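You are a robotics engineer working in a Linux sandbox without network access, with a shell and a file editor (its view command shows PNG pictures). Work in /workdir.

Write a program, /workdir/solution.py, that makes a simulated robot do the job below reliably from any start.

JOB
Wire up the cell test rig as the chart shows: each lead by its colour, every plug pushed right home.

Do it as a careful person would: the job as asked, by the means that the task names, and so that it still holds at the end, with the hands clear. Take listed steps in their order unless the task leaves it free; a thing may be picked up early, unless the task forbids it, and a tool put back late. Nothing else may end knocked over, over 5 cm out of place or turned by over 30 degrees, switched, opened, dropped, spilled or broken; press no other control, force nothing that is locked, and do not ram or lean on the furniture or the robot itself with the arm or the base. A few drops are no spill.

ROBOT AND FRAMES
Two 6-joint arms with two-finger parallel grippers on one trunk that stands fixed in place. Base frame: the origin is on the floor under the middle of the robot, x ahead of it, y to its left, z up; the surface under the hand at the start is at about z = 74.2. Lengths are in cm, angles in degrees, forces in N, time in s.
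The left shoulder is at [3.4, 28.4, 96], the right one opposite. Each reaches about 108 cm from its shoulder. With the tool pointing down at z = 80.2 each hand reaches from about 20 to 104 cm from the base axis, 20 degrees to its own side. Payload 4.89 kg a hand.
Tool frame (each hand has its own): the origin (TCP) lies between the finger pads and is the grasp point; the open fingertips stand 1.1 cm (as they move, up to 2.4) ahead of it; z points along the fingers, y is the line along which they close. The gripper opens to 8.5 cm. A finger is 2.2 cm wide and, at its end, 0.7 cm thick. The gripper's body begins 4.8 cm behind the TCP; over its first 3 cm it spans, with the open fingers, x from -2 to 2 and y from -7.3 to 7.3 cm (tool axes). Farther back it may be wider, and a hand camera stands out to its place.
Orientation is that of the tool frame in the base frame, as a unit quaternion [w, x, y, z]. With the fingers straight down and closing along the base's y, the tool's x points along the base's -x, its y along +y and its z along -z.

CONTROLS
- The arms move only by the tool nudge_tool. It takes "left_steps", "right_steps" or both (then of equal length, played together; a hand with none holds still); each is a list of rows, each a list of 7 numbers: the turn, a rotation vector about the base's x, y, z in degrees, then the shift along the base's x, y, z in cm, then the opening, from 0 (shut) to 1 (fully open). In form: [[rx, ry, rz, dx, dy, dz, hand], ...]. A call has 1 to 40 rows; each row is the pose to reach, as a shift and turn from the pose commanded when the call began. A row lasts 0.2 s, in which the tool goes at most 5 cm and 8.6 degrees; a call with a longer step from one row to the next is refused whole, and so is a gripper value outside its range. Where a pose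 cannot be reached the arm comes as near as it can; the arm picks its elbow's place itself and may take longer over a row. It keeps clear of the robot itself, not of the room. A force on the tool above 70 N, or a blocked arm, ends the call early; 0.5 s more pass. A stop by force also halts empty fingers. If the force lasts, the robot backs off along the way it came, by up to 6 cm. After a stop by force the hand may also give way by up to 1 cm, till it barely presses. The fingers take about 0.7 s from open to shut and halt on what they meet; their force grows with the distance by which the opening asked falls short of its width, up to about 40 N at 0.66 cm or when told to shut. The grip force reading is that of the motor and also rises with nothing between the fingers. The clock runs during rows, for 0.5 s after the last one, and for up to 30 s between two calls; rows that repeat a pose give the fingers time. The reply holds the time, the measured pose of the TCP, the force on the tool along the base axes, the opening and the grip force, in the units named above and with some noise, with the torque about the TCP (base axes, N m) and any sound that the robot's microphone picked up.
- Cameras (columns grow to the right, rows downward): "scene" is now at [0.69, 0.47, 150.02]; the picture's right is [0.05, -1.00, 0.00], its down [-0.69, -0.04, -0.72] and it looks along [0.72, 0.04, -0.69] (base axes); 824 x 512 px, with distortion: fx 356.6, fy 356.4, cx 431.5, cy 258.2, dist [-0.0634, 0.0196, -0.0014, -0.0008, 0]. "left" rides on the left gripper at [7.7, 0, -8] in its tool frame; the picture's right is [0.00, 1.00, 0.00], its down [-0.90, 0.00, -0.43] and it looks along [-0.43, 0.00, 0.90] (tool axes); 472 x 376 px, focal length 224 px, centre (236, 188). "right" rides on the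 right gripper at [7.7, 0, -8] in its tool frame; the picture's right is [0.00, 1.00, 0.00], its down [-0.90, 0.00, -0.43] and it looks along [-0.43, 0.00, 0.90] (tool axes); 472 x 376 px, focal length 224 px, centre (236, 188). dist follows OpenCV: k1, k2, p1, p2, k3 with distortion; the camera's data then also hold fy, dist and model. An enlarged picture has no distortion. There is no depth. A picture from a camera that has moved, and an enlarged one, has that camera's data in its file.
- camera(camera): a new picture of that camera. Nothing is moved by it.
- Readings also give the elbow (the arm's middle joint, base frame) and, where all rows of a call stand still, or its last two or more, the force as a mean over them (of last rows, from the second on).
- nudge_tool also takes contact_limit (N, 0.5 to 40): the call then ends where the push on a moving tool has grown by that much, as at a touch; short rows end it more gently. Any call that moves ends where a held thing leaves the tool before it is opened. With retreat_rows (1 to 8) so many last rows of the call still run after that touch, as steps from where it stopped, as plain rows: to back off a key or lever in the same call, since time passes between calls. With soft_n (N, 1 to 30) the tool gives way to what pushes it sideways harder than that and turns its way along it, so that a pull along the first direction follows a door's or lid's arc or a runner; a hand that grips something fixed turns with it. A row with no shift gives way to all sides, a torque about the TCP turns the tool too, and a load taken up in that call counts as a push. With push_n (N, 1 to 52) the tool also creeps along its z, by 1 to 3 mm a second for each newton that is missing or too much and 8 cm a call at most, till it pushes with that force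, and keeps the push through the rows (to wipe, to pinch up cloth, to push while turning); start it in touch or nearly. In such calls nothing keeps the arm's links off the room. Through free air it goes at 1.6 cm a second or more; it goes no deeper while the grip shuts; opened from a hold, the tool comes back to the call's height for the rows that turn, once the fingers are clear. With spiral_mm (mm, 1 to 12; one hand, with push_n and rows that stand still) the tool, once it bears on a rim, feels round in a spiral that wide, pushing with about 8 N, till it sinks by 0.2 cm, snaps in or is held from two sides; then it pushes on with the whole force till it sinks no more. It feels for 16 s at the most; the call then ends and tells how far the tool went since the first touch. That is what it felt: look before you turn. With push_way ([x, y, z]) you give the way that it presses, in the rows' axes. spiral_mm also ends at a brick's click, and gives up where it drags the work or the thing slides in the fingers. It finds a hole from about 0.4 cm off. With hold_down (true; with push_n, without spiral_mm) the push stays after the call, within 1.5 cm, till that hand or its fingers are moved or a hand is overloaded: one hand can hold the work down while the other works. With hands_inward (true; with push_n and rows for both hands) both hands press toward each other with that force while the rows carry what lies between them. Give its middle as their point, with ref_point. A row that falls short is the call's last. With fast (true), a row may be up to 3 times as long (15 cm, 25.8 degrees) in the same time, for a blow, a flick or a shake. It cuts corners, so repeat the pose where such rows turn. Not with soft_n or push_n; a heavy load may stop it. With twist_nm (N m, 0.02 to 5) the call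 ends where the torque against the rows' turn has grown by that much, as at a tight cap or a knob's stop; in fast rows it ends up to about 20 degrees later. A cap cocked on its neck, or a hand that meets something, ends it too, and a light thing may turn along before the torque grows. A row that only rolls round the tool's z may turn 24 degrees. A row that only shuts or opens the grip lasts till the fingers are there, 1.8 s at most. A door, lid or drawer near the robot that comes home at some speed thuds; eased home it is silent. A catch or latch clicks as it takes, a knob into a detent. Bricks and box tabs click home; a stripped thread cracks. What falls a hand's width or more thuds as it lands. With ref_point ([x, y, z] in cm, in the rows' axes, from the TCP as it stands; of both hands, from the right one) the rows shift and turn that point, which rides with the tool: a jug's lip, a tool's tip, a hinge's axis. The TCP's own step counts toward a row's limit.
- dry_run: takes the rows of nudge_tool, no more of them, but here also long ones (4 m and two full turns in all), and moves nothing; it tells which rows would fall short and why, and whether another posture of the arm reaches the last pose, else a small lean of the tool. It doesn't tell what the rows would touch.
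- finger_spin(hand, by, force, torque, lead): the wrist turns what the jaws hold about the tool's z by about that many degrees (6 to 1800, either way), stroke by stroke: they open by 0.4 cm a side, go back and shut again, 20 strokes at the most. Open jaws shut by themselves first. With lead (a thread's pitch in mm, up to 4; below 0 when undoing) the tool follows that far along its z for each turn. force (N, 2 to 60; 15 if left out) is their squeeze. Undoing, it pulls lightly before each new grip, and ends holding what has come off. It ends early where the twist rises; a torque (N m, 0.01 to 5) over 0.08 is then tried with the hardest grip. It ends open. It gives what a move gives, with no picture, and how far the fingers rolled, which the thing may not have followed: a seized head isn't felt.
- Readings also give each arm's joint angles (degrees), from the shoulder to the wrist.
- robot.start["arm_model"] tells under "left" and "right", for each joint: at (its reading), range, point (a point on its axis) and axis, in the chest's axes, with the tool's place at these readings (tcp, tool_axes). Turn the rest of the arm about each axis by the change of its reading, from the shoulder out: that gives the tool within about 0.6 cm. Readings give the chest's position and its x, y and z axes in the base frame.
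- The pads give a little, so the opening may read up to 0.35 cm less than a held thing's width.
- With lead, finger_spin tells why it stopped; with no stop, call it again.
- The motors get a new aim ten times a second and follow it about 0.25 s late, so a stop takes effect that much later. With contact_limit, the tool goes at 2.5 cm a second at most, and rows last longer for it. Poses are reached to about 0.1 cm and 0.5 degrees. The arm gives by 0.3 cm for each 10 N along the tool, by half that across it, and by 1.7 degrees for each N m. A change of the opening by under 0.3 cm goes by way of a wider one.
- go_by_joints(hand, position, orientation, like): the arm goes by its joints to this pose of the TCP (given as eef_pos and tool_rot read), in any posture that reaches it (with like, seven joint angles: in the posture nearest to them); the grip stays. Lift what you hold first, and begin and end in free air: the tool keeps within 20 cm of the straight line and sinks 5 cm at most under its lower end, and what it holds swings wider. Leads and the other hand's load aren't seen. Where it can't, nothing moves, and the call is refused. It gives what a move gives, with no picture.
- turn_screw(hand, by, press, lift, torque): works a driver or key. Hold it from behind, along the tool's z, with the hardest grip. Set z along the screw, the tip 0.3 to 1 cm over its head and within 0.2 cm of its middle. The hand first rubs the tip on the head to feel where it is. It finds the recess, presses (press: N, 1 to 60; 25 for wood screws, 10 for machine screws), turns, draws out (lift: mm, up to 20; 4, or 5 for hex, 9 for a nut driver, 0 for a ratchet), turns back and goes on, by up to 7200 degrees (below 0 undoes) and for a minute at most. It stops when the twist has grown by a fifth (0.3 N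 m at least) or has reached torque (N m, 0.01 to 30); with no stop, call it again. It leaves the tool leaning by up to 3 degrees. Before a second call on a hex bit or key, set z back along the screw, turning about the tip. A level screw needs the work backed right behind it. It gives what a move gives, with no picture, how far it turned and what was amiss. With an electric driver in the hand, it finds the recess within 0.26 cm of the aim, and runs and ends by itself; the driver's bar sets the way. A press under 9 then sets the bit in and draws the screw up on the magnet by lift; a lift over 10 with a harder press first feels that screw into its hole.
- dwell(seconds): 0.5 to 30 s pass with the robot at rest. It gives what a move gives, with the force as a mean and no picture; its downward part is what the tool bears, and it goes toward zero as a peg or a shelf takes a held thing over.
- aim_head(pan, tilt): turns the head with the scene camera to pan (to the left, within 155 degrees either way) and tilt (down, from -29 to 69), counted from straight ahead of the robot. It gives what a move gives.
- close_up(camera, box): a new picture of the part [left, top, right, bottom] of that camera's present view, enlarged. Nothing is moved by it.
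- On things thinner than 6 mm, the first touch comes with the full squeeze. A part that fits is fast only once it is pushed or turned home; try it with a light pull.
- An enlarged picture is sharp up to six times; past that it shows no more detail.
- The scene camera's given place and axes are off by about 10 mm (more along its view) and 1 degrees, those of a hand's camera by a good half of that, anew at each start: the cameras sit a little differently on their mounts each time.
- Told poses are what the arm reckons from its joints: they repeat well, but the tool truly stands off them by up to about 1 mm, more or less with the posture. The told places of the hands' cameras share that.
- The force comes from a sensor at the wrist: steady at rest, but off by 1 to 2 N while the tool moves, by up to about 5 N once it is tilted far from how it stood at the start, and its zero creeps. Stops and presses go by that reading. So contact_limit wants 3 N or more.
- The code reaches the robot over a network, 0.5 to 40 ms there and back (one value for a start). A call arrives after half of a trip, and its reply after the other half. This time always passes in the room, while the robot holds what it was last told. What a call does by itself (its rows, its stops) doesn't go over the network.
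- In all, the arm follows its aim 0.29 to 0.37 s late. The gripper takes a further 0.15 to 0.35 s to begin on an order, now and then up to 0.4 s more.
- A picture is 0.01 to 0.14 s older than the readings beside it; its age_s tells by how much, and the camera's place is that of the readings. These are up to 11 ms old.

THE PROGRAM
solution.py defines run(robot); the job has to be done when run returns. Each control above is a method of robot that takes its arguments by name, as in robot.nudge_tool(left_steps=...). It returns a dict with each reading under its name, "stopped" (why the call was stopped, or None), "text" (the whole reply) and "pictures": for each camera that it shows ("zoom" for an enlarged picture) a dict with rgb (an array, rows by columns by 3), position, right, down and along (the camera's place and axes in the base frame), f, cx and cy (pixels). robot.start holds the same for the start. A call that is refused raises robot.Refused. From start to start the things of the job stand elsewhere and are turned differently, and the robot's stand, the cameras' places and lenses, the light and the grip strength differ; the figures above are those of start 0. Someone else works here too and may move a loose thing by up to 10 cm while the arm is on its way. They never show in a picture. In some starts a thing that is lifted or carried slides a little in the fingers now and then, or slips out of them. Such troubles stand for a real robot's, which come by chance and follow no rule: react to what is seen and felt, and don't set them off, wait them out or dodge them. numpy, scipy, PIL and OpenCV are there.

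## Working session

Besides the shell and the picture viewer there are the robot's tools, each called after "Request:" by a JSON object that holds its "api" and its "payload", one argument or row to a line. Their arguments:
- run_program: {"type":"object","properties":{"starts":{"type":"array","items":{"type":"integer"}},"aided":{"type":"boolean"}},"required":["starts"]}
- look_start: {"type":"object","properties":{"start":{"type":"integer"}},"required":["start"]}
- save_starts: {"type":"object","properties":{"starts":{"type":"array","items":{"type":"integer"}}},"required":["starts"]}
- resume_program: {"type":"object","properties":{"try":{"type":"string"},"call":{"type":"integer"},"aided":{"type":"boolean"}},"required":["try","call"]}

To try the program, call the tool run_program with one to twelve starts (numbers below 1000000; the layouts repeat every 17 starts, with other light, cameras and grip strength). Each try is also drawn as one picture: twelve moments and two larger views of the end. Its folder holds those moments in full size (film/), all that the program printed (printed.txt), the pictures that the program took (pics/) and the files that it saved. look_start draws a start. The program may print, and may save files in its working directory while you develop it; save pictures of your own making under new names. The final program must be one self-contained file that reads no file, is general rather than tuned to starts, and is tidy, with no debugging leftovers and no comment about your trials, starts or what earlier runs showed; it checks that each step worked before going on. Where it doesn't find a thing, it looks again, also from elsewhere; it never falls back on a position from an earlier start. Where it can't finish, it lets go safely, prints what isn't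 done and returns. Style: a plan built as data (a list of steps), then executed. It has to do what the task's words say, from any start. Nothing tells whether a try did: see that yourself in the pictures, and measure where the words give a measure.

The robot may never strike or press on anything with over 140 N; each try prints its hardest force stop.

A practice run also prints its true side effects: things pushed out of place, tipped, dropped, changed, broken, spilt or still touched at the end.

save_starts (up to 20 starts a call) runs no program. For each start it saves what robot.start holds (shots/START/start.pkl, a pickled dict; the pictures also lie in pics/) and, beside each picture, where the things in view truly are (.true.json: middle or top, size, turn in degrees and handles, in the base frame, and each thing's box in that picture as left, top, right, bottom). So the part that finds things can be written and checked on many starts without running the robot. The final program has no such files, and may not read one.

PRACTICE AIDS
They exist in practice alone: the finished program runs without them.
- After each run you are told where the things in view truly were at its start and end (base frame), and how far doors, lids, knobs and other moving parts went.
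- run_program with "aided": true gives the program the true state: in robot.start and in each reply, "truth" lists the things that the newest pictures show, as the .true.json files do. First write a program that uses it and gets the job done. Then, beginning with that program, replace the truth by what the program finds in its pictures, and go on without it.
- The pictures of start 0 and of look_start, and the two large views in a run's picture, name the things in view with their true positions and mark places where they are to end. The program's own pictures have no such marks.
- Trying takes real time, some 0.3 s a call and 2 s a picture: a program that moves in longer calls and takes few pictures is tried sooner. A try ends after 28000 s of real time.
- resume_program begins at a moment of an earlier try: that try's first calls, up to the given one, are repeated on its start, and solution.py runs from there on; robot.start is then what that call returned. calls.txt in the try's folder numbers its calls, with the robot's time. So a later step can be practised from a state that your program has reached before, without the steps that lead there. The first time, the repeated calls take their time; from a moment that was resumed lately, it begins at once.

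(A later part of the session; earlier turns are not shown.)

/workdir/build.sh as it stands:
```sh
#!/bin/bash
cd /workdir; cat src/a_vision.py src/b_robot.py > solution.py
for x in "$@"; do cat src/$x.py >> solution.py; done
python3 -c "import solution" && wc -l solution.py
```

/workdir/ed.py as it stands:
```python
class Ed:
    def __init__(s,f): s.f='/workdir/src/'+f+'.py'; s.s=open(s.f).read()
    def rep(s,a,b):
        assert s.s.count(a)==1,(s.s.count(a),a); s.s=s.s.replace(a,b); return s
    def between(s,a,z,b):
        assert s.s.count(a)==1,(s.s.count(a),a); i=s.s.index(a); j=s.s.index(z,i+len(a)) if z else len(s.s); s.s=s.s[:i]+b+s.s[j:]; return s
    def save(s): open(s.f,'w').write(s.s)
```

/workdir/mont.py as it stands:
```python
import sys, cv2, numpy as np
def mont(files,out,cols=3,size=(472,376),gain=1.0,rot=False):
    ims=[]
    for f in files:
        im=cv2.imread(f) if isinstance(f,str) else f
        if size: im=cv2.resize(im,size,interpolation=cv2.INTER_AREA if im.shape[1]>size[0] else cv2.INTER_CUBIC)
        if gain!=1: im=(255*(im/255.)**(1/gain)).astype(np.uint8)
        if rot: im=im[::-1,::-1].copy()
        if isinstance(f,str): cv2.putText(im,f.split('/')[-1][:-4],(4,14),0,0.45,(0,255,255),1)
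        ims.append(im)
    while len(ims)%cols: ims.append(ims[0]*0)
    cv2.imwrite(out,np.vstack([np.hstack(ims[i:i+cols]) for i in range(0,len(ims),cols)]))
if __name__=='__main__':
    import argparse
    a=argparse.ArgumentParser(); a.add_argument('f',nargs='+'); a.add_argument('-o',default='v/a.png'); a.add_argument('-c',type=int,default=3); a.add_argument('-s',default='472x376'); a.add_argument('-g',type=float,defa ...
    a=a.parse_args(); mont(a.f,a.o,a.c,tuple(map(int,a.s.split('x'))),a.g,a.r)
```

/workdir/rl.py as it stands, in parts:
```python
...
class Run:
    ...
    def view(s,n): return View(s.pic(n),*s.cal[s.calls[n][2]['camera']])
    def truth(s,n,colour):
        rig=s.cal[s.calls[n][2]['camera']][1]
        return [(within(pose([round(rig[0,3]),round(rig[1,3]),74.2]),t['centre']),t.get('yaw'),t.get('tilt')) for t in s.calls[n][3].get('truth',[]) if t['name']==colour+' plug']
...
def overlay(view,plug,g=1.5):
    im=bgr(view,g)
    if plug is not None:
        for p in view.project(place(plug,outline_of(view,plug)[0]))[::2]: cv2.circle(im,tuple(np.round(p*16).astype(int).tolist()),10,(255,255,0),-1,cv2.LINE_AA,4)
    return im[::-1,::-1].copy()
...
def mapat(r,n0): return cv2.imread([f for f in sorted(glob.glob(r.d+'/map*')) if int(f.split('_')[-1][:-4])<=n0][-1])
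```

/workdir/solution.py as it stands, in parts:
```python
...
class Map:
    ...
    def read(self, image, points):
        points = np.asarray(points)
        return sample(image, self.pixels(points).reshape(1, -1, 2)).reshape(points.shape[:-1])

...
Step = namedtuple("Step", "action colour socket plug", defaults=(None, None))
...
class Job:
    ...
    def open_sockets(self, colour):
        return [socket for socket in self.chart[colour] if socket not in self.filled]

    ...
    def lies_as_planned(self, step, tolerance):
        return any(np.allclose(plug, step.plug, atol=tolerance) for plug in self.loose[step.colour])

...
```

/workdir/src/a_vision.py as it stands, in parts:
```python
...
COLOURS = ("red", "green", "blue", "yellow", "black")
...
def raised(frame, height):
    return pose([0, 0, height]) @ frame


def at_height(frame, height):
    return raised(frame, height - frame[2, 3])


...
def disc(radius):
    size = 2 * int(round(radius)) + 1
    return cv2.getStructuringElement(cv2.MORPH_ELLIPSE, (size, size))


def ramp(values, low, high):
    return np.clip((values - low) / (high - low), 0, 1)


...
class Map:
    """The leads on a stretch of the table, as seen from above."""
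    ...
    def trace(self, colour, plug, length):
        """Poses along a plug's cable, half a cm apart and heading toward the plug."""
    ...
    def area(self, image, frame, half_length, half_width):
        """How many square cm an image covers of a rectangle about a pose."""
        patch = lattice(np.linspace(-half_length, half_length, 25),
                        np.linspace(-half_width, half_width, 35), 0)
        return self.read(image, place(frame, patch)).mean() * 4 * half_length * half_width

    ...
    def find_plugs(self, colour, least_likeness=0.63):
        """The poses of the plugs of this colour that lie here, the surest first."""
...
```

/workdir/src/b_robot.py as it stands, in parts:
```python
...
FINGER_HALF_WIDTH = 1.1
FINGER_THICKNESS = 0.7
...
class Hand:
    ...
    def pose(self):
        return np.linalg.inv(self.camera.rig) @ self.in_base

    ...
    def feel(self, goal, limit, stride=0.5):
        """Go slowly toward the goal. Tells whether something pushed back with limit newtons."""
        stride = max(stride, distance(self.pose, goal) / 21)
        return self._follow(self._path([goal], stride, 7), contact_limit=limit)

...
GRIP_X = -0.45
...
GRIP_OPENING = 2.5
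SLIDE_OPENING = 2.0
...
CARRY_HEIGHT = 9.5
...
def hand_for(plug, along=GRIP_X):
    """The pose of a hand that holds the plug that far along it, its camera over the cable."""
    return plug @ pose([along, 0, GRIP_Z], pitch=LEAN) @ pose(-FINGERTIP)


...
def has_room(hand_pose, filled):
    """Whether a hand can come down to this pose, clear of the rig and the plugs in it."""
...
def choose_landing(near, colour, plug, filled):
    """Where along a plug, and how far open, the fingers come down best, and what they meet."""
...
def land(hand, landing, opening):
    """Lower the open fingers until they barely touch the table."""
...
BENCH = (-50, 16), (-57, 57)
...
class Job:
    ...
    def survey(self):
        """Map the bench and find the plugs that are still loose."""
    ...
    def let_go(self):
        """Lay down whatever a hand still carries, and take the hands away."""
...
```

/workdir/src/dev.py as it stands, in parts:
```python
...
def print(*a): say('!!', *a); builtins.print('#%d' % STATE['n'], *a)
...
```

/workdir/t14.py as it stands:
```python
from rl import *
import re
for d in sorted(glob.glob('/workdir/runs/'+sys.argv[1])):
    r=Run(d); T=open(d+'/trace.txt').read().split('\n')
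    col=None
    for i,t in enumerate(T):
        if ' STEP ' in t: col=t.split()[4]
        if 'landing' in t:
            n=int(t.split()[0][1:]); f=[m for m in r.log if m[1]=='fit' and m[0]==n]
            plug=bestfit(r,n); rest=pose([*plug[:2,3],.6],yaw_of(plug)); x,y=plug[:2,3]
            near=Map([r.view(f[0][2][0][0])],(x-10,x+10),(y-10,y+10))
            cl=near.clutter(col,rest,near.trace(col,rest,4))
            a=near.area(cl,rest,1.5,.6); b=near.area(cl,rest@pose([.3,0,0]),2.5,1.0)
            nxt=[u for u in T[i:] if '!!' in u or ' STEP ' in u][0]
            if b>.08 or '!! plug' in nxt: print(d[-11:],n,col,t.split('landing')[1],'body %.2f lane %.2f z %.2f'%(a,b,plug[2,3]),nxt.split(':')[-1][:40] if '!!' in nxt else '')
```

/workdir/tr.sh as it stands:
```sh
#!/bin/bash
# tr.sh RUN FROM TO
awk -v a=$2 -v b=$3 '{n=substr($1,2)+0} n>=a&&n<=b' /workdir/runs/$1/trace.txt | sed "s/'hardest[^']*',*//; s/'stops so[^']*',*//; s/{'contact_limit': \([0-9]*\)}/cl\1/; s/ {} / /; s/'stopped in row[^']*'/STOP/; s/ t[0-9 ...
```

View /tmp/a.png

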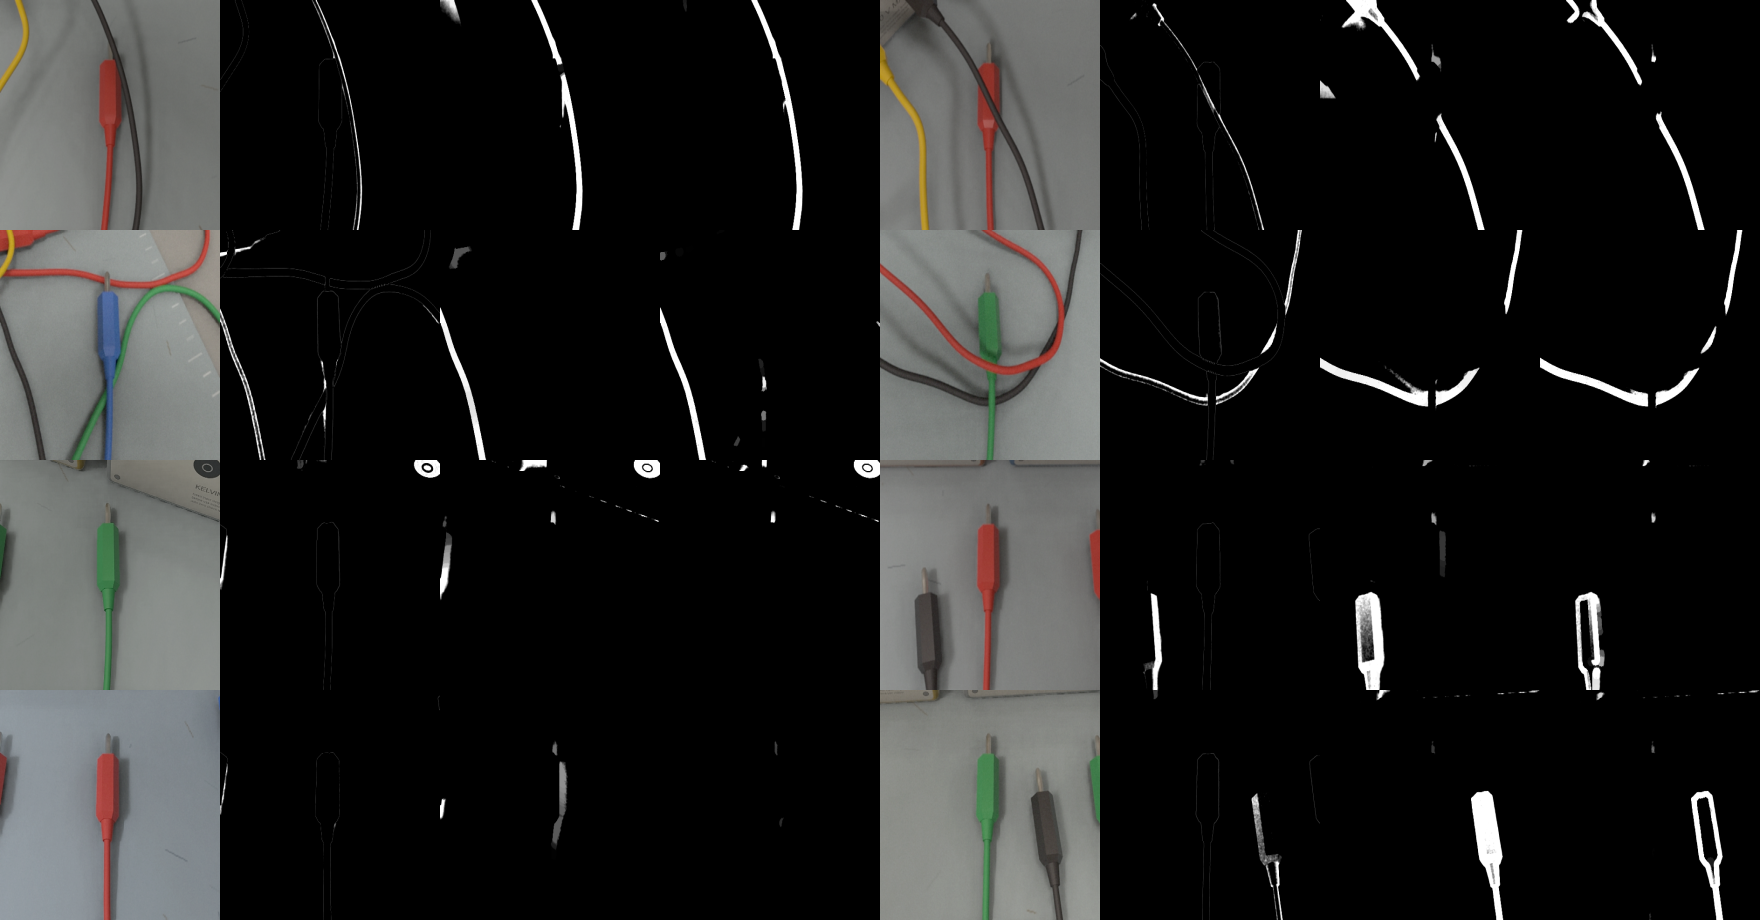

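```bash
cd /workdir && export OMP_NUM_THREADS=1 && for f in runs/0{08,09,10,11,12,13,14,15}*/trace.txt; do awk -v f=$f '/landing \[ *(4|3\.5|-4|-3)/{l=$0; on=1; next} on&&(/!!/||/STEP/){sub(/.*landing/,"",l); r=($0~/!! (plug|bring)/)?substr($0,index($0,": ")+2,30):"ok"; print l, r; on=0}' $f; done | sort | grep -v "too close"; cat > /tmp/e1.py <<'EOF'
from ed import Ed
a=Ed('a_vision')
a.rep('''    "black" takes in deep shadows. "cable" holds all colours, but of black only what is darker
    than any shadow.
''','''    "black" takes in deep shadows. "cable" holds all colours, but of black only what is darker
    or sharper than any shadow.
''')
a.rep('''    masks["cable"] = np.max([*masks.values(), ramp(darkness, 1.0, 1.3)], axis=0)
''','''    any_colour = np.max(list(masks.values()), axis=0)
    sharp = ramp(darkness - cv2.erode(darkness, disc(3)), 0.4, 0.5)
    sharp = cv2.dilate(sharp * (1 - cv2.dilate(any_colour, disc(5))), disc(0.17 * scale))
    masks["cable"] = np.maximum(any_colour, ramp(darkness + 0.45 * sharp, 1.0, 1.3))
''')
a.save()
e=Ed('b_robot')
e.between('''def choose_landing(''','''def land(''','''def choose_landing(near, colour, plug, filled):
    """Where along a plug, and how far open, the fingers come down best, and if they are clear."""
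    clutter = near.clutter(colour, plug, near.trace(colour, plug, 4))
    places = [(GRIP_X, GRIP_OPENING), (GRIP_X, SLIDE_OPENING)]
    places += [(along, SLIDE_OPENING if abs(along) < 3.1 else 1.3)
               for along in np.arange(-4.2, 3.6, 0.7)]
    options = []
    for along, opening in places:
        covered = near.area(clutter, plug @ pose([along, 0, 0]), FINGER_HALF_WIDTH + 0.2,
                            opening / 2 + FINGER_THICKNESS + 0.1)
        if along == GRIP_X or has_room(hand_for(plug, along), filled):
            effort = 0.06 * abs(along - GRIP_X) + 0.15 * (GRIP_OPENING - opening)
            options.append((covered + effort, along, opening, covered))
    _, along, opening, covered = min(options)
    return along, opening, covered < 0.4 and near.area(clutter, plug, 2.5, 1) < 0.6


''')
e.rep('''    along, opening, covered = choose_landing(near, colour, resting, filled)
    if covered > 0.4 and wary:''','''    along, opening, clear = choose_landing(near, colour, resting, filled)
    if wary and not clear:''')
e.rep('''        if not hand.feel(at_height(hand.pose, max(start[2, 3], CARRY_HEIGHT) + 1), 6):
            return
        hand.feel(raised(start, 0.5) @ pose([0, aside, 0]), 6)
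''','''        if not hand.feel(at_height(hand.pose, CLEAR_OF_CABLES), 6):
            return
        hand.feel(raised(start, 0.5) @ pose([0, aside, 0]), 6)
''')
e.rep('''CARRY_HEIGHT = 9.5
''','''CARRY_HEIGHT = 9.5
CLEAR_OF_CABLES = 26.0
''')
e.rep('''        self.let_go()
        self.survey()
        stuck''','''        with contextlib.suppress(Failed):
            self.let_go()
        self.survey()
        stuck''')
e.save()
Ed('a_vision').rep('import functools\n','import contextlib\nimport functools\n').save()
EOF
PYTHONPATH=. python3 /tmp/e1.py; ./build.sh; sed -i 's/b=near.area(cl,rest@pose(\[.3,0,0\]),2.5,1.0)/b=near.area(cl,rest,2.5,1.0); L=choose_landing(near,col,rest,set())/; s/if b>.08 or .!! plug. in nxt/if b>.25 or not L[2] or L[0]!=GRIP_X/; s/t.split(.landing.)\[1\],/t.split("landing")[1],np.array(L),/' t14.py; python3 t14.py '014*' > /tmp/o1 & python3 t14.py '015_start[45][60]' > /tmp/o2;  python3 t14.py '010*' >> /tmp/o2; wait; cat /tmp/o1 /tmp/o2 | cut -c1-120
```

```text
 [-3.5   1.3   0.01] the fingers are 0.71 cm apart,
 [-3.5   1.3   0.02] ok
 [-3.5  1.3  0. ] no plug is home in socket 10
 [-3.5  1.3  0. ] ok
 [-3.5  1.3  0. ] ok
 [-3.5  1.3  0. ] ok
 [-3.5  1.3  0. ] ok
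 [-4.2   1.3   0.05] ok
 [-4.2  1.3  0. ] ok
 [-4.2  1.3] ok
 [3.5  1.3  0.03] ok
 [3.5 1.3 0. ] ok
 [3.5 1.3 0. ] ok
 [4.2 1.3 0. ] the fingers are 0.35 cm apart,
 [4.2 1.3 0. ] the fingers are 0.4 cm apart, 
 [4.5  0.2  0.09] the fingers are 0.36 cm apart,
 [4.5 0.2 0. ] the fingers are 0.4 cm apart, 
 [4.5 0.2] ok
1425 solution.py
014_start37 243 yellow  [0.7 2.  0. ] [0.7 2.  1. ] body 0.00 lane 0.46 z 0.86 
014_start37 304 green  [0.7 2.  0. ] [0.7 2.  0. ] body 0.00 lane 0.93 z 0.77  a cable has snagged
014_start37 329 green  [-4.2  1.3  0. ] [-4.2  1.3  0. ] body 0.00 lane 1.76 z 1.01 
014_start38 224 red  [-2.8   2.    0.13] [-2.8  2.   1. ] body 0.00 lane 0.04 z 0.54 
014_start41 373 blue  [0.7 2.  0. ] [0.7 2.  1. ] body 0.00 lane 0.06 z 0.61  it slipped out of the fingers
014_start41 393 blue  [2.8 2.  0. ] [2.8 2.  1. ] body 0.00 lane 0.53 z 0.58 #442 t734 !! All ten plugs are home.
014_start46 115 black  [3.5 1.3 0. ] [3.5 1.3 0. ] body 0.20 lane 1.36 z 0.58 
014_start50 230 yellow  [-0.45  2.5   0.03] [-1.4  2.   1. ] body 0.00 lane 0.23 z 0.58 
015_start46 165 yellow  [0.   2.   0.02] [0. 2. 1.] body 0.00 lane 0.54 z 0.64 
015_start46 271 red  [1.4  2.   0.04] [1.4 2.  1. ] body 0.00 lane 0.01 z 0.54 
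015_start46 304 red  [-0.45  2.5   0.22] [-4.2  1.3  0. ] body 0.01 lane 0.76 z 0.69  no plug is home in socket 7
015_start50 115 yellow  [-0.45  2.5   0.04] [-2.1  2.   1. ] body 0.00 lane 0.34 z 0.35 
015_start50 178 yellow  [2.8 2.  0. ] [2.8 2.  1. ] body 0.00 lane 0.12 z 0.33 
015_start50 315 red  [-0.45  2.5   0.12] [-0.45  2.5   1.  ] body 0.12 lane 0.59 z 0.53  no plug is home in socket 7
015_start50 372 red  [-4.2   1.3   1.19] [-4.2  1.3  0. ] body 0.58 lane 2.40 z 1.52  another lead lies too close to the
015_start50 399 red  [1.4 2.  0.8] [1.4 2.  0. ] body 0.31 lane 1.69 z 0.82  a cable has snagged
015_start50 423 red  [4.5  0.2  0.09] [-0.45  2.5   0.  ] body 0.01 lane 1.46 z 1.17  the fingers are 0.36 cm apart, so 
015_start50 470 red  [4.5  0.2  0.57] [-1.4  2.   0. ] body 0.00 lane 0.51 z 0.70  another lead lies too close to the pl
015_start50 497 red  [-0.45  2.5   0.2 ] [-0.45  2.5   0.  ] body 0.00 lane 0.75 z 0.72 
015_start50 556 green  [-0.45  2.5   1.  ] [-0.45  2.5   0.  ] body 1.15 lane 2.01 z 0.56  another lead lies too close t
015_start50 582 green  [-3.5  1.3  0. ] [-3.5  1.3  1. ] body 0.00 lane 0.08 z 0.58 #652 t1081 !! All ten plugs are home
010_start10 190 blue  [1.4  2.   0.01] [1.4 2.  1. ] body 0.00 lane 0.13 z 0.65  the plug has slid too far in the finger
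010_start10 300 red  [-0.45  2.5   0.03] [-2.1  2.   1. ] body 0.00 lane 0.23 z 0.40 
010_start13 119 black  [-0.45  2.5   0.34] [-4.2  1.3  0. ] body 0.24 lane 1.34 z 0.57  the fingers are 0.7 cm apart, so
010_start13 138 black  [3.5 1.3 0. ] [3.5 1.3 0. ] body 0.01 lane 0.79 z 0.56 
010_start14 229 yellow  [-0.45  2.5   0.  ] [-0.45  2.5   1.  ] body 0.00 lane 0.46 z 0.62 
010_start14 330 blue  [-0.45  2.5   0.  ] [2.1 2.  1. ] body 0.00 lane 0.54 z 0.57 
010_start15 57 red  [2.1  2.   0.02] [2.1 2.  1. ] body 0.00 lane 0.00 z 0.61 
010_start16 265 yellow  [-0.45  2.5   0.  ] [-1.4  2.   1. ] body 0.00 lane 0.13 z 0.60 
010_start16 392 blue  [0.7  2.   0.02] [1.4 2.  1. ] body 0.00 lane 0.32 z 0.59  the fingers came down on something
010_start16 405 blue  [1.4  2.   0.03] [2.1 2.  1. ] body 0.00 lane 0.52 z 0.54  the black plug in socket 5 from the lef
/010_start5 330 blue  [-0.45  2.5   0.  ] [-2.1  2.   1. ] body 0.00 lane 0.58 z 0.62 
/010_start9 300 yellow  [1.4  2.   0.01] [1.4 2.  1. ] body 0.00 lane 0.51 z 0.55 awk: fatal: cannot open file `runs/008*/trace.txt' for reading: No such file or directory
```

```bash
cd /workdir && export OMP_NUM_THREADS=1 && python3 - <<'EOF'
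from ed import Ed
Ed('b_robot').rep('near.area(clutter, plug, 2.5, 1) < 0.6','near.area(clutter, plug, 2.5, 1) < 0.55').save()
EOF
cat > t17.py <<'EOF'
from rl import *
n=bad=0
for d in sorted(glob.glob('/workdir/runs/'+sys.argv[1])):
    r=Run(d); chart=[l for l in r.log if l[1]=='chart'][0][3]
    for l in [l for l in r.log if l[1]=='survey']:
        m=Map([r.view(k) for k in l[2]],*BENCH)
        for c in COLOURS:
            w=len(set(chart[c])-l[3]['filled'])
            if not w: continue
            T=[t[0] for k in l[2] for t in r.truth(k,c) if not(t[0][0]>-2 and t[0][2]>4)]
            F=m.find_plugs(c)[:w]; n+=w
            ok=[p for p in F if T and min(np.linalg.norm(p[:2,3]-t[:2]) for t in T)<2]
            if len(ok)<w: bad+=w-len(ok); print(d[-11:],l[0],c,'missed',w-len(ok),'false',[p[:2,3] for p in F if not any(p is q for q in ok)])
print(n,bad)
EOF
python3 t17.py '014*' > /tmp/o1 & python3 t17.py '015*' > /tmp/o2; wait; cat /tmp/o1; grep -v "false \[\]" /tmp/o2
```

```text
014_start38 78 black missed 1 false []
014_start38 105 black missed 1 false []
559 2
542 3
```

```bash
cd /workdir && ./build.sh dev force4
```

```text
1516 solution.py
```

Request:
{"api": "run_program", "payload": {
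  "starts": [37,46,50,35,45,13],
  "aided": true
}}

```text
start 37: the program ran to its end; ended at 939 s after 532 calls; force stops 0; side effects: none; picture: runs/016_start37/film.png
truly, at the start (base frame, cm): yellow lead middle [61.3, 20.1, 74.4]; yellow plug middle [72.6, 22.0, 74.8], turned -100.0 degrees; yellow plug middle [71.3, 14.5, 74.8], turned -100.0 degrees; green lead middle [61.8, 7.6, 74.5]; green plug middle [73.4, 10.2, 74.8], turned -96.0 degrees; green plug middle [71.7, 2.4, 74.9], turned -96.0 degrees; black lead middle [69.7, -2.6, 74.4]; black plug middle [82.0, 7.2, 74.8], turned -89.0 degrees; black plug middle [82.5, -11.6, 74.8], turned -88.0 degrees; red lead middle [59.9, -13.6, 74.4]; red plug middle [70.5, -9.4, 74.9], turned -88.0 degrees; red plug middle [70.8, -17.0, 74.8], turned -88.0 degrees; blue lead middle [64.3, -26.0, 74.5]; blue plug middle [75.4, -23.4, 74.8], turned -96.0 degrees; blue plug middle [74.6, -31.0, 74.8], turned -96.0 degrees
truly, at the end (base frame, cm): yellow lead middle [77.1, -17.5, 76.5]; yellow plug middle [87.6, -14.0, 78.7], turned -90.0 degrees; yellow plug middle [87.6, -21.0, 78.7], turned -90.0 degrees; green lead middle [77.2, 12.6, 76.4]; green plug middle [87.6, 16.0, 78.7], turned -90.0 degrees; green plug middle [87.6, 9.0, 78.7], turned -90.0 degrees; black lead middle [76.3, -11.5, 76.0]; black plug middle [87.6, 1.0, 78.7], turned -90.0 degrees; black plug middle [87.6, -25.0, 78.7], turned -90.0 degrees; red lead middle [77.1, -6.6, 76.5]; red plug middle [87.6, -3.0, 78.7], turned -90.0 degrees; red plug middle [87.6, -10.0, 78.7], turned -90.0 degrees; blue lead middle [78.9, 10.6, 77.5]; blue plug middle [87.6, 5.0, 78.7], turned -90.0 degrees; blue plug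 middle [87.7, 20.0, 78.7], turned -90.0 degrees
#148 plug, yellow lead: the plug has slid too far in the fingers
#280 plug, blue lead: the plug is not seen clearly in the fingers
#322 plug, red lead: another lead lies too close to the plug
#376 plug, red lead: another lead lies too close to the plug
#461 plug, green lead: another lead lies too close to the plug
#532 All ten plugs are home.

start 46: the program ran to its end; ended at 906 s after 497 calls; force stops 0; side effects: none; picture: runs/016_start46/film.png
truly, at the start (base frame, cm): yellow lead middle [83.4, 36.2, 74.5]; yellow plug middle [94.2, 40.1, 74.8], turned -90.0 degrees; yellow plug middle [94.3, 32.5, 74.8], turned -90.0 degrees; green lead middle [64.2, 11.2, 74.4]; green plug middle [75.1, 14.9, 74.8], turned -91.0 degrees; green plug middle [75.0, 7.2, 74.8], turned -91.0 degrees; black lead middle [66.1, 7.6, 74.5]; black plug middle [82.8, 11.0, 74.8], turned -120.0 degrees; black plug middle [73.4, -5.3, 74.8], turned -120.0 degrees; red lead middle [68.5, -12.3, 74.5]; red plug middle [79.9, -11.4, 74.8], turned -105.0 degrees; red plug middle [78.0, -18.7, 74.8], turned -105.0 degrees; blue lead middle [70.5, -34.9, 74.5]; blue plug middle [79.7, -28.0, 74.8], turned -72.0 degrees; blue plug middle [82.0, -35.2, 74.8], turned -72.0 degrees
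truly, at the end (base frame, cm): yellow lead middle [80.2, -7.4, 77.1]; yellow plug middle [87.6, -16.0, 78.7], turned -85.0 degrees; yellow plug middle [87.6, -9.0, 78.7], turned 89.0 degrees; green lead middle [77.2, 17.5, 76.5]; green plug middle [87.7, 21.0, 78.7], turned -90.0 degrees; green plug middle [87.7, 14.0, 78.7], turned -90.0 degrees; black lead middle [76.1, -8.4, 76.1]; black plug middle [87.7, 6.0, 78.7], turned -90.0 degrees; black plug middle [87.6, -20.0, 78.7], turned -90.0 degrees; red lead middle [77.8, -3.2, 77.0]; red plug middle [87.6, 2.0, 78.7], turned -90.0 degrees; red plug middle [87.6, -5.0, 78.7], turned -90.0 degrees; blue lead middle [77.6, 17.3, 76.5]; blue plug middle [87.7, 25.0, 78.7], turned -90.0 degrees; blue plug middle [87.7, 10.0, 78.7], turned -90.0 degrees
#172 plug, yellow lead: the plug has slid too far in the fingers
#323 plug, red lead: another lead lies too close to the plug
#349 plug, red lead: another lead lies too close to the plug
#403 plug, green lead: another lead lies too close to the plug
#497 All ten plugs are home.

start 50: the program ran to its end; ended at 934 s after 542 calls; force stops 0; side effects: none; picture: runs/016_start50/film.png
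truly, at the start (base frame, cm): yellow lead middle [66.3, 28.2, 74.5]; yellow plug middle [73.7, 37.0, 74.8], turned -59.0 degrees; yellow plug middle [77.6, 30.5, 74.8], turned -59.0 degrees; green lead middle [62.8, 17.4, 74.5]; green plug middle [74.1, 19.4, 74.8], turned -99.0 degrees; green plug middle [72.9, 11.9, 74.8], turned -99.0 degrees; black lead middle [55.4, -6.8, 74.4]; black plug middle [65.5, 5.2, 74.8], turned -73.0 degrees; black plug middle [69.9, -13.1, 74.8], turned -80.0 degrees; red lead middle [62.4, -20.0, 74.5]; red plug middle [73.4, -16.8, 74.8], turned -90.0 degrees; red plug middle [73.0, -24.4, 74.8], turned -94.0 degrees; blue lead middle [66.8, -37.0, 74.5]; blue plug middle [78.0, -34.5, 74.8], turned -97.0 degrees; blue plug middle [77.1, -42.1, 74.8], turned -97.0 degrees
truly, at the end (base frame, cm): yellow lead middle [67.3, -18.2, 76.9]; yellow plug middle [77.6, -21.0, 78.7], turned -90.0 degrees; yellow plug middle [77.6, -14.0, 78.7], turned 90.0 degrees; green lead middle [67.3, 12.2, 76.6]; green plug middle [77.7, 16.0, 78.7], turned -90.0 degrees; green plug middle [77.7, 9.0, 78.7], turned -90.0 degrees; black lead middle [66.4, -10.2, 76.1]; black plug middle [77.6, 1.0, 78.6], turned -90.0 degrees; black plug middle [77.6, -25.0, 78.7], turned -91.0 degrees; red lead middle [69.3, -8.4, 78.3]; red plug middle [77.6, -10.0, 78.7], turned -90.0 degrees; red plug middle [77.6, -3.0, 78.7], turned 90.0 degrees; blue lead middle [67.6, 11.8, 76.9]; blue plug middle [77.6, 5.0, 78.7], turned 90.0 degrees; blue plug middle [77.7, 20.0, 78.7], turned 91.0 degrees
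#272 plug, red lead: no hand can get at the plug
#326 plug, red lead: another lead lies too close to the plug
#352 plug, red lead: another lead lies too close to the plug
#368 draw_out, red lead: a cable has snagged
#434 plug, green lead: no hand can get at the plug
#460 plug, green lead: another lead lies too close to the plug
#542 All ten plugs are home.

start 35: the program ran to its end; ended at 651 s after 397 calls; force stops 0; side effects: none; picture: runs/016_start35/film.png
truly, at the start (base frame, cm): yellow lead middle [60.8, 36.0, 74.5]; yellow plug middle [72.0, 33.7, 74.8], turned -121.0 degrees; yellow plug middle [68.2, 27.2, 74.8], turned -121.0 degrees; green lead middle [65.9, 16.8, 74.6]; green plug middle [76.1, 21.8, 74.8], turned -82.0 degrees; green plug middle [77.2, 14.4, 74.8], turned -86.0 degrees; black lead middle [61.9, 6.2, 74.4]; black plug middle [77.4, 9.2, 74.8], turned -115.0 degrees; black plug middle [69.1, -7.7, 74.8], turned -116.0 degrees; red lead middle [61.9, -16.5, 74.5]; red plug middle [72.5, -12.2, 74.8], turned -88.0 degrees; red plug middle [72.8, -19.8, 74.8], turned -88.0 degrees; blue lead middle [66.3, -27.7, 74.5]; blue plug middle [77.7, -29.2, 74.8], turned -117.0 degrees; blue plug middle [74.3, -35.9, 74.8], turned -117.0 degrees
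truly, at the end (base frame, cm): yellow lead middle [75.2, -7.1, 77.3]; yellow plug middle [82.6, -9.0, 78.7], turned -90.0 degrees; yellow plug middle [82.6, -16.0, 78.7], turned -90.0 degrees; green lead middle [72.1, 17.1, 76.6]; green plug middle [82.7, 21.0, 78.7], turned -90.0 degrees; green plug middle [82.6, 14.0, 78.7], turned -90.0 degrees; black lead middle [71.2, -7.2, 76.1]; black plug middle [82.7, 6.0, 78.7], turned -90.0 degrees; black plug middle [82.6, -20.0, 78.7], turned -90.0 degrees; red lead middle [72.3, -2.7, 76.5]; red plug middle [82.6, 2.0, 78.7], turned -90.0 degrees; red plug middle [82.6, -5.0, 78.7], turned -90.0 degrees; blue lead middle [72.4, 17.5, 76.9]; blue plug middle [82.7, 25.0, 78.7], turned -90.0 degrees; blue plug middle [82.6, 10.0, 78.7], turned -90.0 degrees
#397 All ten plugs are home.

start 45: the program ran to its end; ended at 855 s after 489 calls; force stops 0; side effects: none; picture: runs/016_start45/film.png
truly, at the start (base frame, cm): yellow lead middle [63.0, 39.3, 74.4]; yellow plug middle [74.7, 39.7, 74.8], turned -100.0 degrees; yellow plug middle [72.4, 33.7, 74.8], turned -104.0 degrees; green lead middle [67.2, 26.2, 74.5]; green plug middle [78.8, 25.9, 74.8], turned -105.0 degrees; green plug middle [75.8, 18.9, 74.8], turned -112.0 degrees; black lead middle [62.4, 4.5, 74.4]; black plug middle [76.9, 10.6, 74.8], turned -104.0 degrees; black plug middle [72.3, -7.7, 74.8], turned -104.0 degrees; red lead middle [64.4, -13.7, 74.5]; red plug middle [75.8, -12.9, 74.8], turned -105.0 degrees; red plug middle [73.8, -20.2, 74.8], turned -105.0 degrees; blue lead middle [73.6, -33.1, 74.5]; blue plug middle [84.9, -31.2, 74.8], turned -100.0 degrees; blue plug middle [83.6, -38.8, 74.8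], turned -100.0 degrees
truly, at the end (base frame, cm): yellow lead middle [73.6, -8.6, 76.6]; yellow plug middle [82.6, -9.0, 78.7], turned -90.0 degrees; yellow plug middle [82.6, -16.0, 78.7], turned -90.0 degrees; green lead middle [72.2, 16.6, 76.5]; green plug middle [82.7, 21.0, 78.7], turned -90.0 degrees; green plug middle [82.6, 14.0, 78.7], turned -90.0 degrees; black lead middle [71.3, -7.4, 76.2]; black plug middle [82.6, 6.0, 78.7], turned -90.0 degrees; black plug middle [82.6, -20.0, 78.7], turned -91.0 degrees; red lead middle [72.4, -2.2, 77.3]; red plug middle [82.6, 2.0, 78.7], turned -90.0 degrees; red plug middle [82.6, -5.0, 78.7], turned 90.0 degrees; blue lead middle [72.8, 18.2, 76.7]; blue plug middle [82.6, 10.0, 78.7], turned 90.0 degrees; blue plug middle [82.6, 25.0, 78.7], turned -90.0 degrees
#300 plug, red lead: another lead lies too close to the plug
#326 plug, red lead: another lead lies too close to the plug
#407 plug, green lead: no hand can get at the plug
#489 All ten plugs are home.

start 13: the program ran to its end; ended at 888 s after 530 calls; force stops 0; side effects: none; picture: runs/016_start13/film.png
truly, at the start (base frame, cm): yellow lead middle [68.6, 23.3, 74.5]; yellow plug middle [77.1, 30.9, 74.8], turned -68.0 degrees; yellow plug middle [80.0, 23.9, 74.8], turned -68.0 degrees; green lead middle [62.5, 17.6, 74.6]; green plug middle [73.9, 16.4, 74.8], turned -115.0 degrees; green plug middle [70.6, 9.5, 74.8], turned -115.0 degrees; black lead middle [55.1, -2.1, 74.4]; black plug middle [70.3, 1.8, 74.8], turned -113.0 degrees; black plug middle [63.0, -15.6, 74.8], turned -113.0 degrees; red lead middle [58.7, -19.9, 74.5]; red plug middle [69.8, -22.7, 74.8], turned -124.0 degrees; red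 plug middle [65.6, -29.1, 74.8], turned -124.0 degrees; blue lead middle [65.5, -44.1, 74.5]; blue plug middle [73.7, -36.1, 74.8], turned -65.0 degrees; blue plug middle [76.9, -42.9, 74.8], turned -65.0 degrees; pencil middle [93.3, -58.9, 82.9], turned -29.0 degrees
truly, at the end (base frame, cm): yellow lead middle [69.7, -17.4, 77.3]; yellow plug middle [77.6, -26.0, 78.7], turned -88.0 degrees; yellow plug middle [77.6, -19.0, 78.7], turned 90.0 degrees; green lead middle [68.0, 7.0, 76.8]; green plug middle [77.6, 4.0, 78.7], turned -90.0 degrees; green plug middle [77.6, 11.0, 78.7], turned -90.0 degrees; black lead middle [66.2, -17.2, 76.1]; black plug middle [77.6, -4.0, 78.7], turned -90.0 degrees; black plug middle [77.6, -30.0, 78.7], turned -91.0 degrees; red lead middle [67.4, -13.3, 76.6]; red plug middle [77.6, -8.0, 78.7], turned -90.0 degrees; red plug middle [77.6, -15.0, 78.7], turned -90.0 degrees; blue lead middle [67.6, 7.7, 77.2]; blue plug middle [77.6, 0.0, 78.7], turned 91.0 degrees; blue plug middle [77.7, 15.0, 78.7], turned 90.0 degrees
#173 plug, yellow lead: the plug has slid too far in the fingers
#187 plug, yellow lead: another lead lies too close to the plug
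#350 plug, red lead: another lead lies too close to the plug
#476 search, green lead: a plug is nowhere to be seen
#530 All ten plugs are home.
```

```bash
cd /workdir && export OMP_NUM_THREADS=1 && grep -l leant runs/01[56]_*/trace.txt; for r in 016_start37 016_start46 016_start13 015_start42; do grep -B2 "slid too far" runs/$r/trace.txt | grep held | cut -c1-110; done; ./tr.sh 016_start13 418 500 170 | grep -v "^#[0-9]* *[lr] " | grep -v "table fit" | head -14; python3 - <<'EOF'
from rl import *
r=Run('016_start13'); k=[]
for n,l in r.calls.items():
    if 425<n<490 and l[1]=='camera':
        im=overlay(r.view(n),None); cv2.putText(im,str(n),(5,25),0,0.8,(255,255,255),2); k.append(im)
mont([mapat(r,430)[100:440,300:730].copy(),k[0],k[-1]],'/tmp/a.png',3,(520,414))
EOF
```

```text
#148 t246   held [0.52 0.01 -2.12 y0.1 p-16.0] -> [-0.18 -0.06 -2.00 y-0.8 p-13.9] [0.67, 0.78, 0.27, 0.53, 0.
#172 t308   held [0.52 -0.02 -1.65 y0.1 p-11.6] -> [-0.00 0.03 -1.56 y0.4 p-9.1] [0.96] err [-0.32 -0.04  0.28
#173 t304   held [0.53 0.03 -2.17 y-0.1 p-11.4] -> [-0.13 0.06 -2.13 y0.9 p-9.6] [0.56, 0.88] err [ 0.44 -0.01
#179 t311   held [0.11 -0.02 -1.83 y0.1 p-20.6] -> [0.01 0.02 -1.89 y0.3 p-28.0] [1.0] err [-0.61  0.1   0.57]
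#283 t522   held [0.56 0.03 -1.99 y0.5 p-17.7] -> [-0.13 0.05 -1.85 y0.1 p-15.0] [0.7, 0.86] err [ 0.04  0.07 
#425 gap green 1 -0.01 [0.89] err [ 0.02  0.01 -0.02]
#428 survey gre[-11,25,27]
#428 STEP search green None None
#430 gap green 2 None [0.0, 0.0, 0.0, 0.0, 0.0, 0.0] err [ 0.02 -6.99 -0.02]
#476 !! search, green lead: a plug is nowhere to be seen
#479 survey gre[-11,25,27]
#479 PLAN p:gre2
#479 STEP plug green 2 [-10.60 24.50 0.60 y27.0 p0.0]
#486 landing [-0.45  2.5   1.  ]
#494 held [0.51 0.02 -2.20 y0.4 p-9.9] -> [0.64 0.05 -2.22 y0.3 p-12.1] [1.0] err [ 0.02  0.   -0.08]
```

View /tmp/a.png

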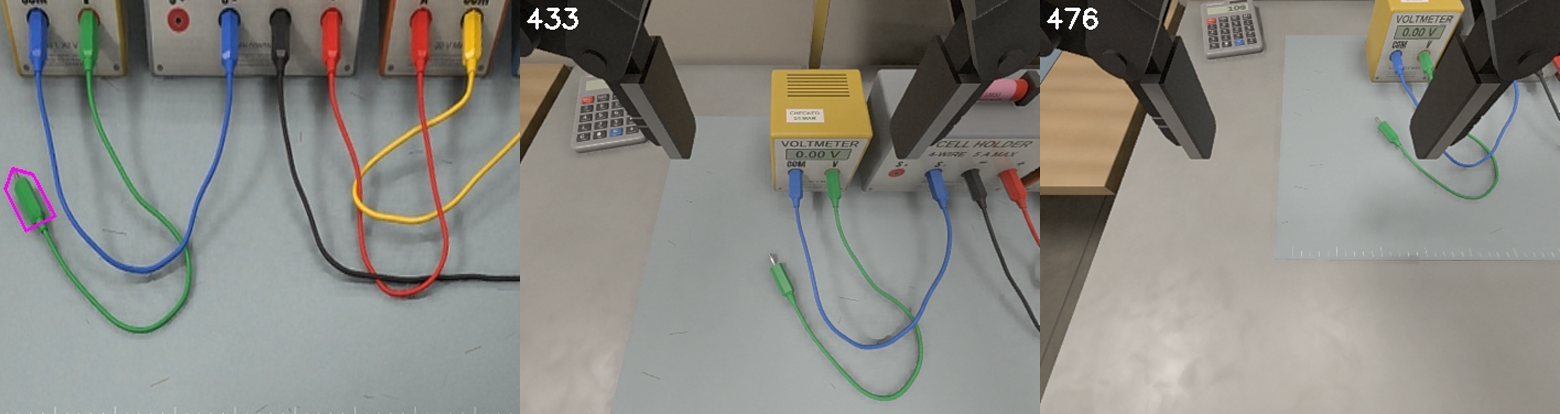

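```bash
cd /workdir && export OMP_NUM_THREADS=1 && python3 - <<'EOF'
from ed import Ed
e=Ed('b_robot')
e.rep('''    def shuns(self, plug):''','''    def lacks_plug(self, colour):
        return len(self.loose[colour]) < len(self.open_sockets(colour))

    def shuns(self, plug):''')
e.rep('''        searches = [Step("search", colour) for colour in chart
                    if len(self.loose[colour]) < len(self.open_sockets(colour))]
''','''        searches = [Step("search", colour) for colour in chart if self.lacks_plug(colour)]
''')
e.rep('''        return all(self.lies_as_planned(step, 0.3) for step in steps if step.plug is not None)
''','''        return (all(self.lies_as_planned(step, 0.3) for step in steps if step.plug is not None)
                and all(self.lacks_plug(step.colour) for step in steps if step.action == "search"))
''')
e.rep('''        """Map the bench and find the plugs that are still loose."""''','''        """Map the bench and find the loose plugs, also those that a cable has since covered."""''')
e.save()
EOF
./build.sh && awk 'length>100{print FILENAME": "FNR": "length}' solution.py; python3 - <<'EOF'
import re,collections,ast
s=open('/workdir/solution.py').read()
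c=collections.Counter(re.findall(r'[A-Za-z_]\w*',s))
t=ast.parse(s); names=set()
for n in ast.walk(t):
    if isinstance(n,(ast.FunctionDef,ast.ClassDef)): names.add(n.name)
    if isinstance(n,ast.Name) and isinstance(n.ctx,ast.Store): names.add(n.id)
    if isinstance(n,ast.Attribute) and isinstance(n.ctx,ast.Store): names.add(n.attr)
    if isinstance(n,ast.FunctionDef):
        used={m.id for m in ast.walk(n) if isinstance(m,ast.Name) and isinstance(m.ctx,ast.Load)}
        for a in [a.arg for a in n.args.args]+[m.id for m in ast.walk(n) if isinstance(m,ast.Name) and isinstance(m.ctx,ast.Store)]:
            if a not in used and a not in('self','_'): print('unused',n.name,a)
print([n for n in names if c[n]<2])
EOF
grep -n -i "truth\|open(\|trial\|debug" solution.py; cp solution.py src/keep_017.py
```

```text
1428 solution.py
[]
```

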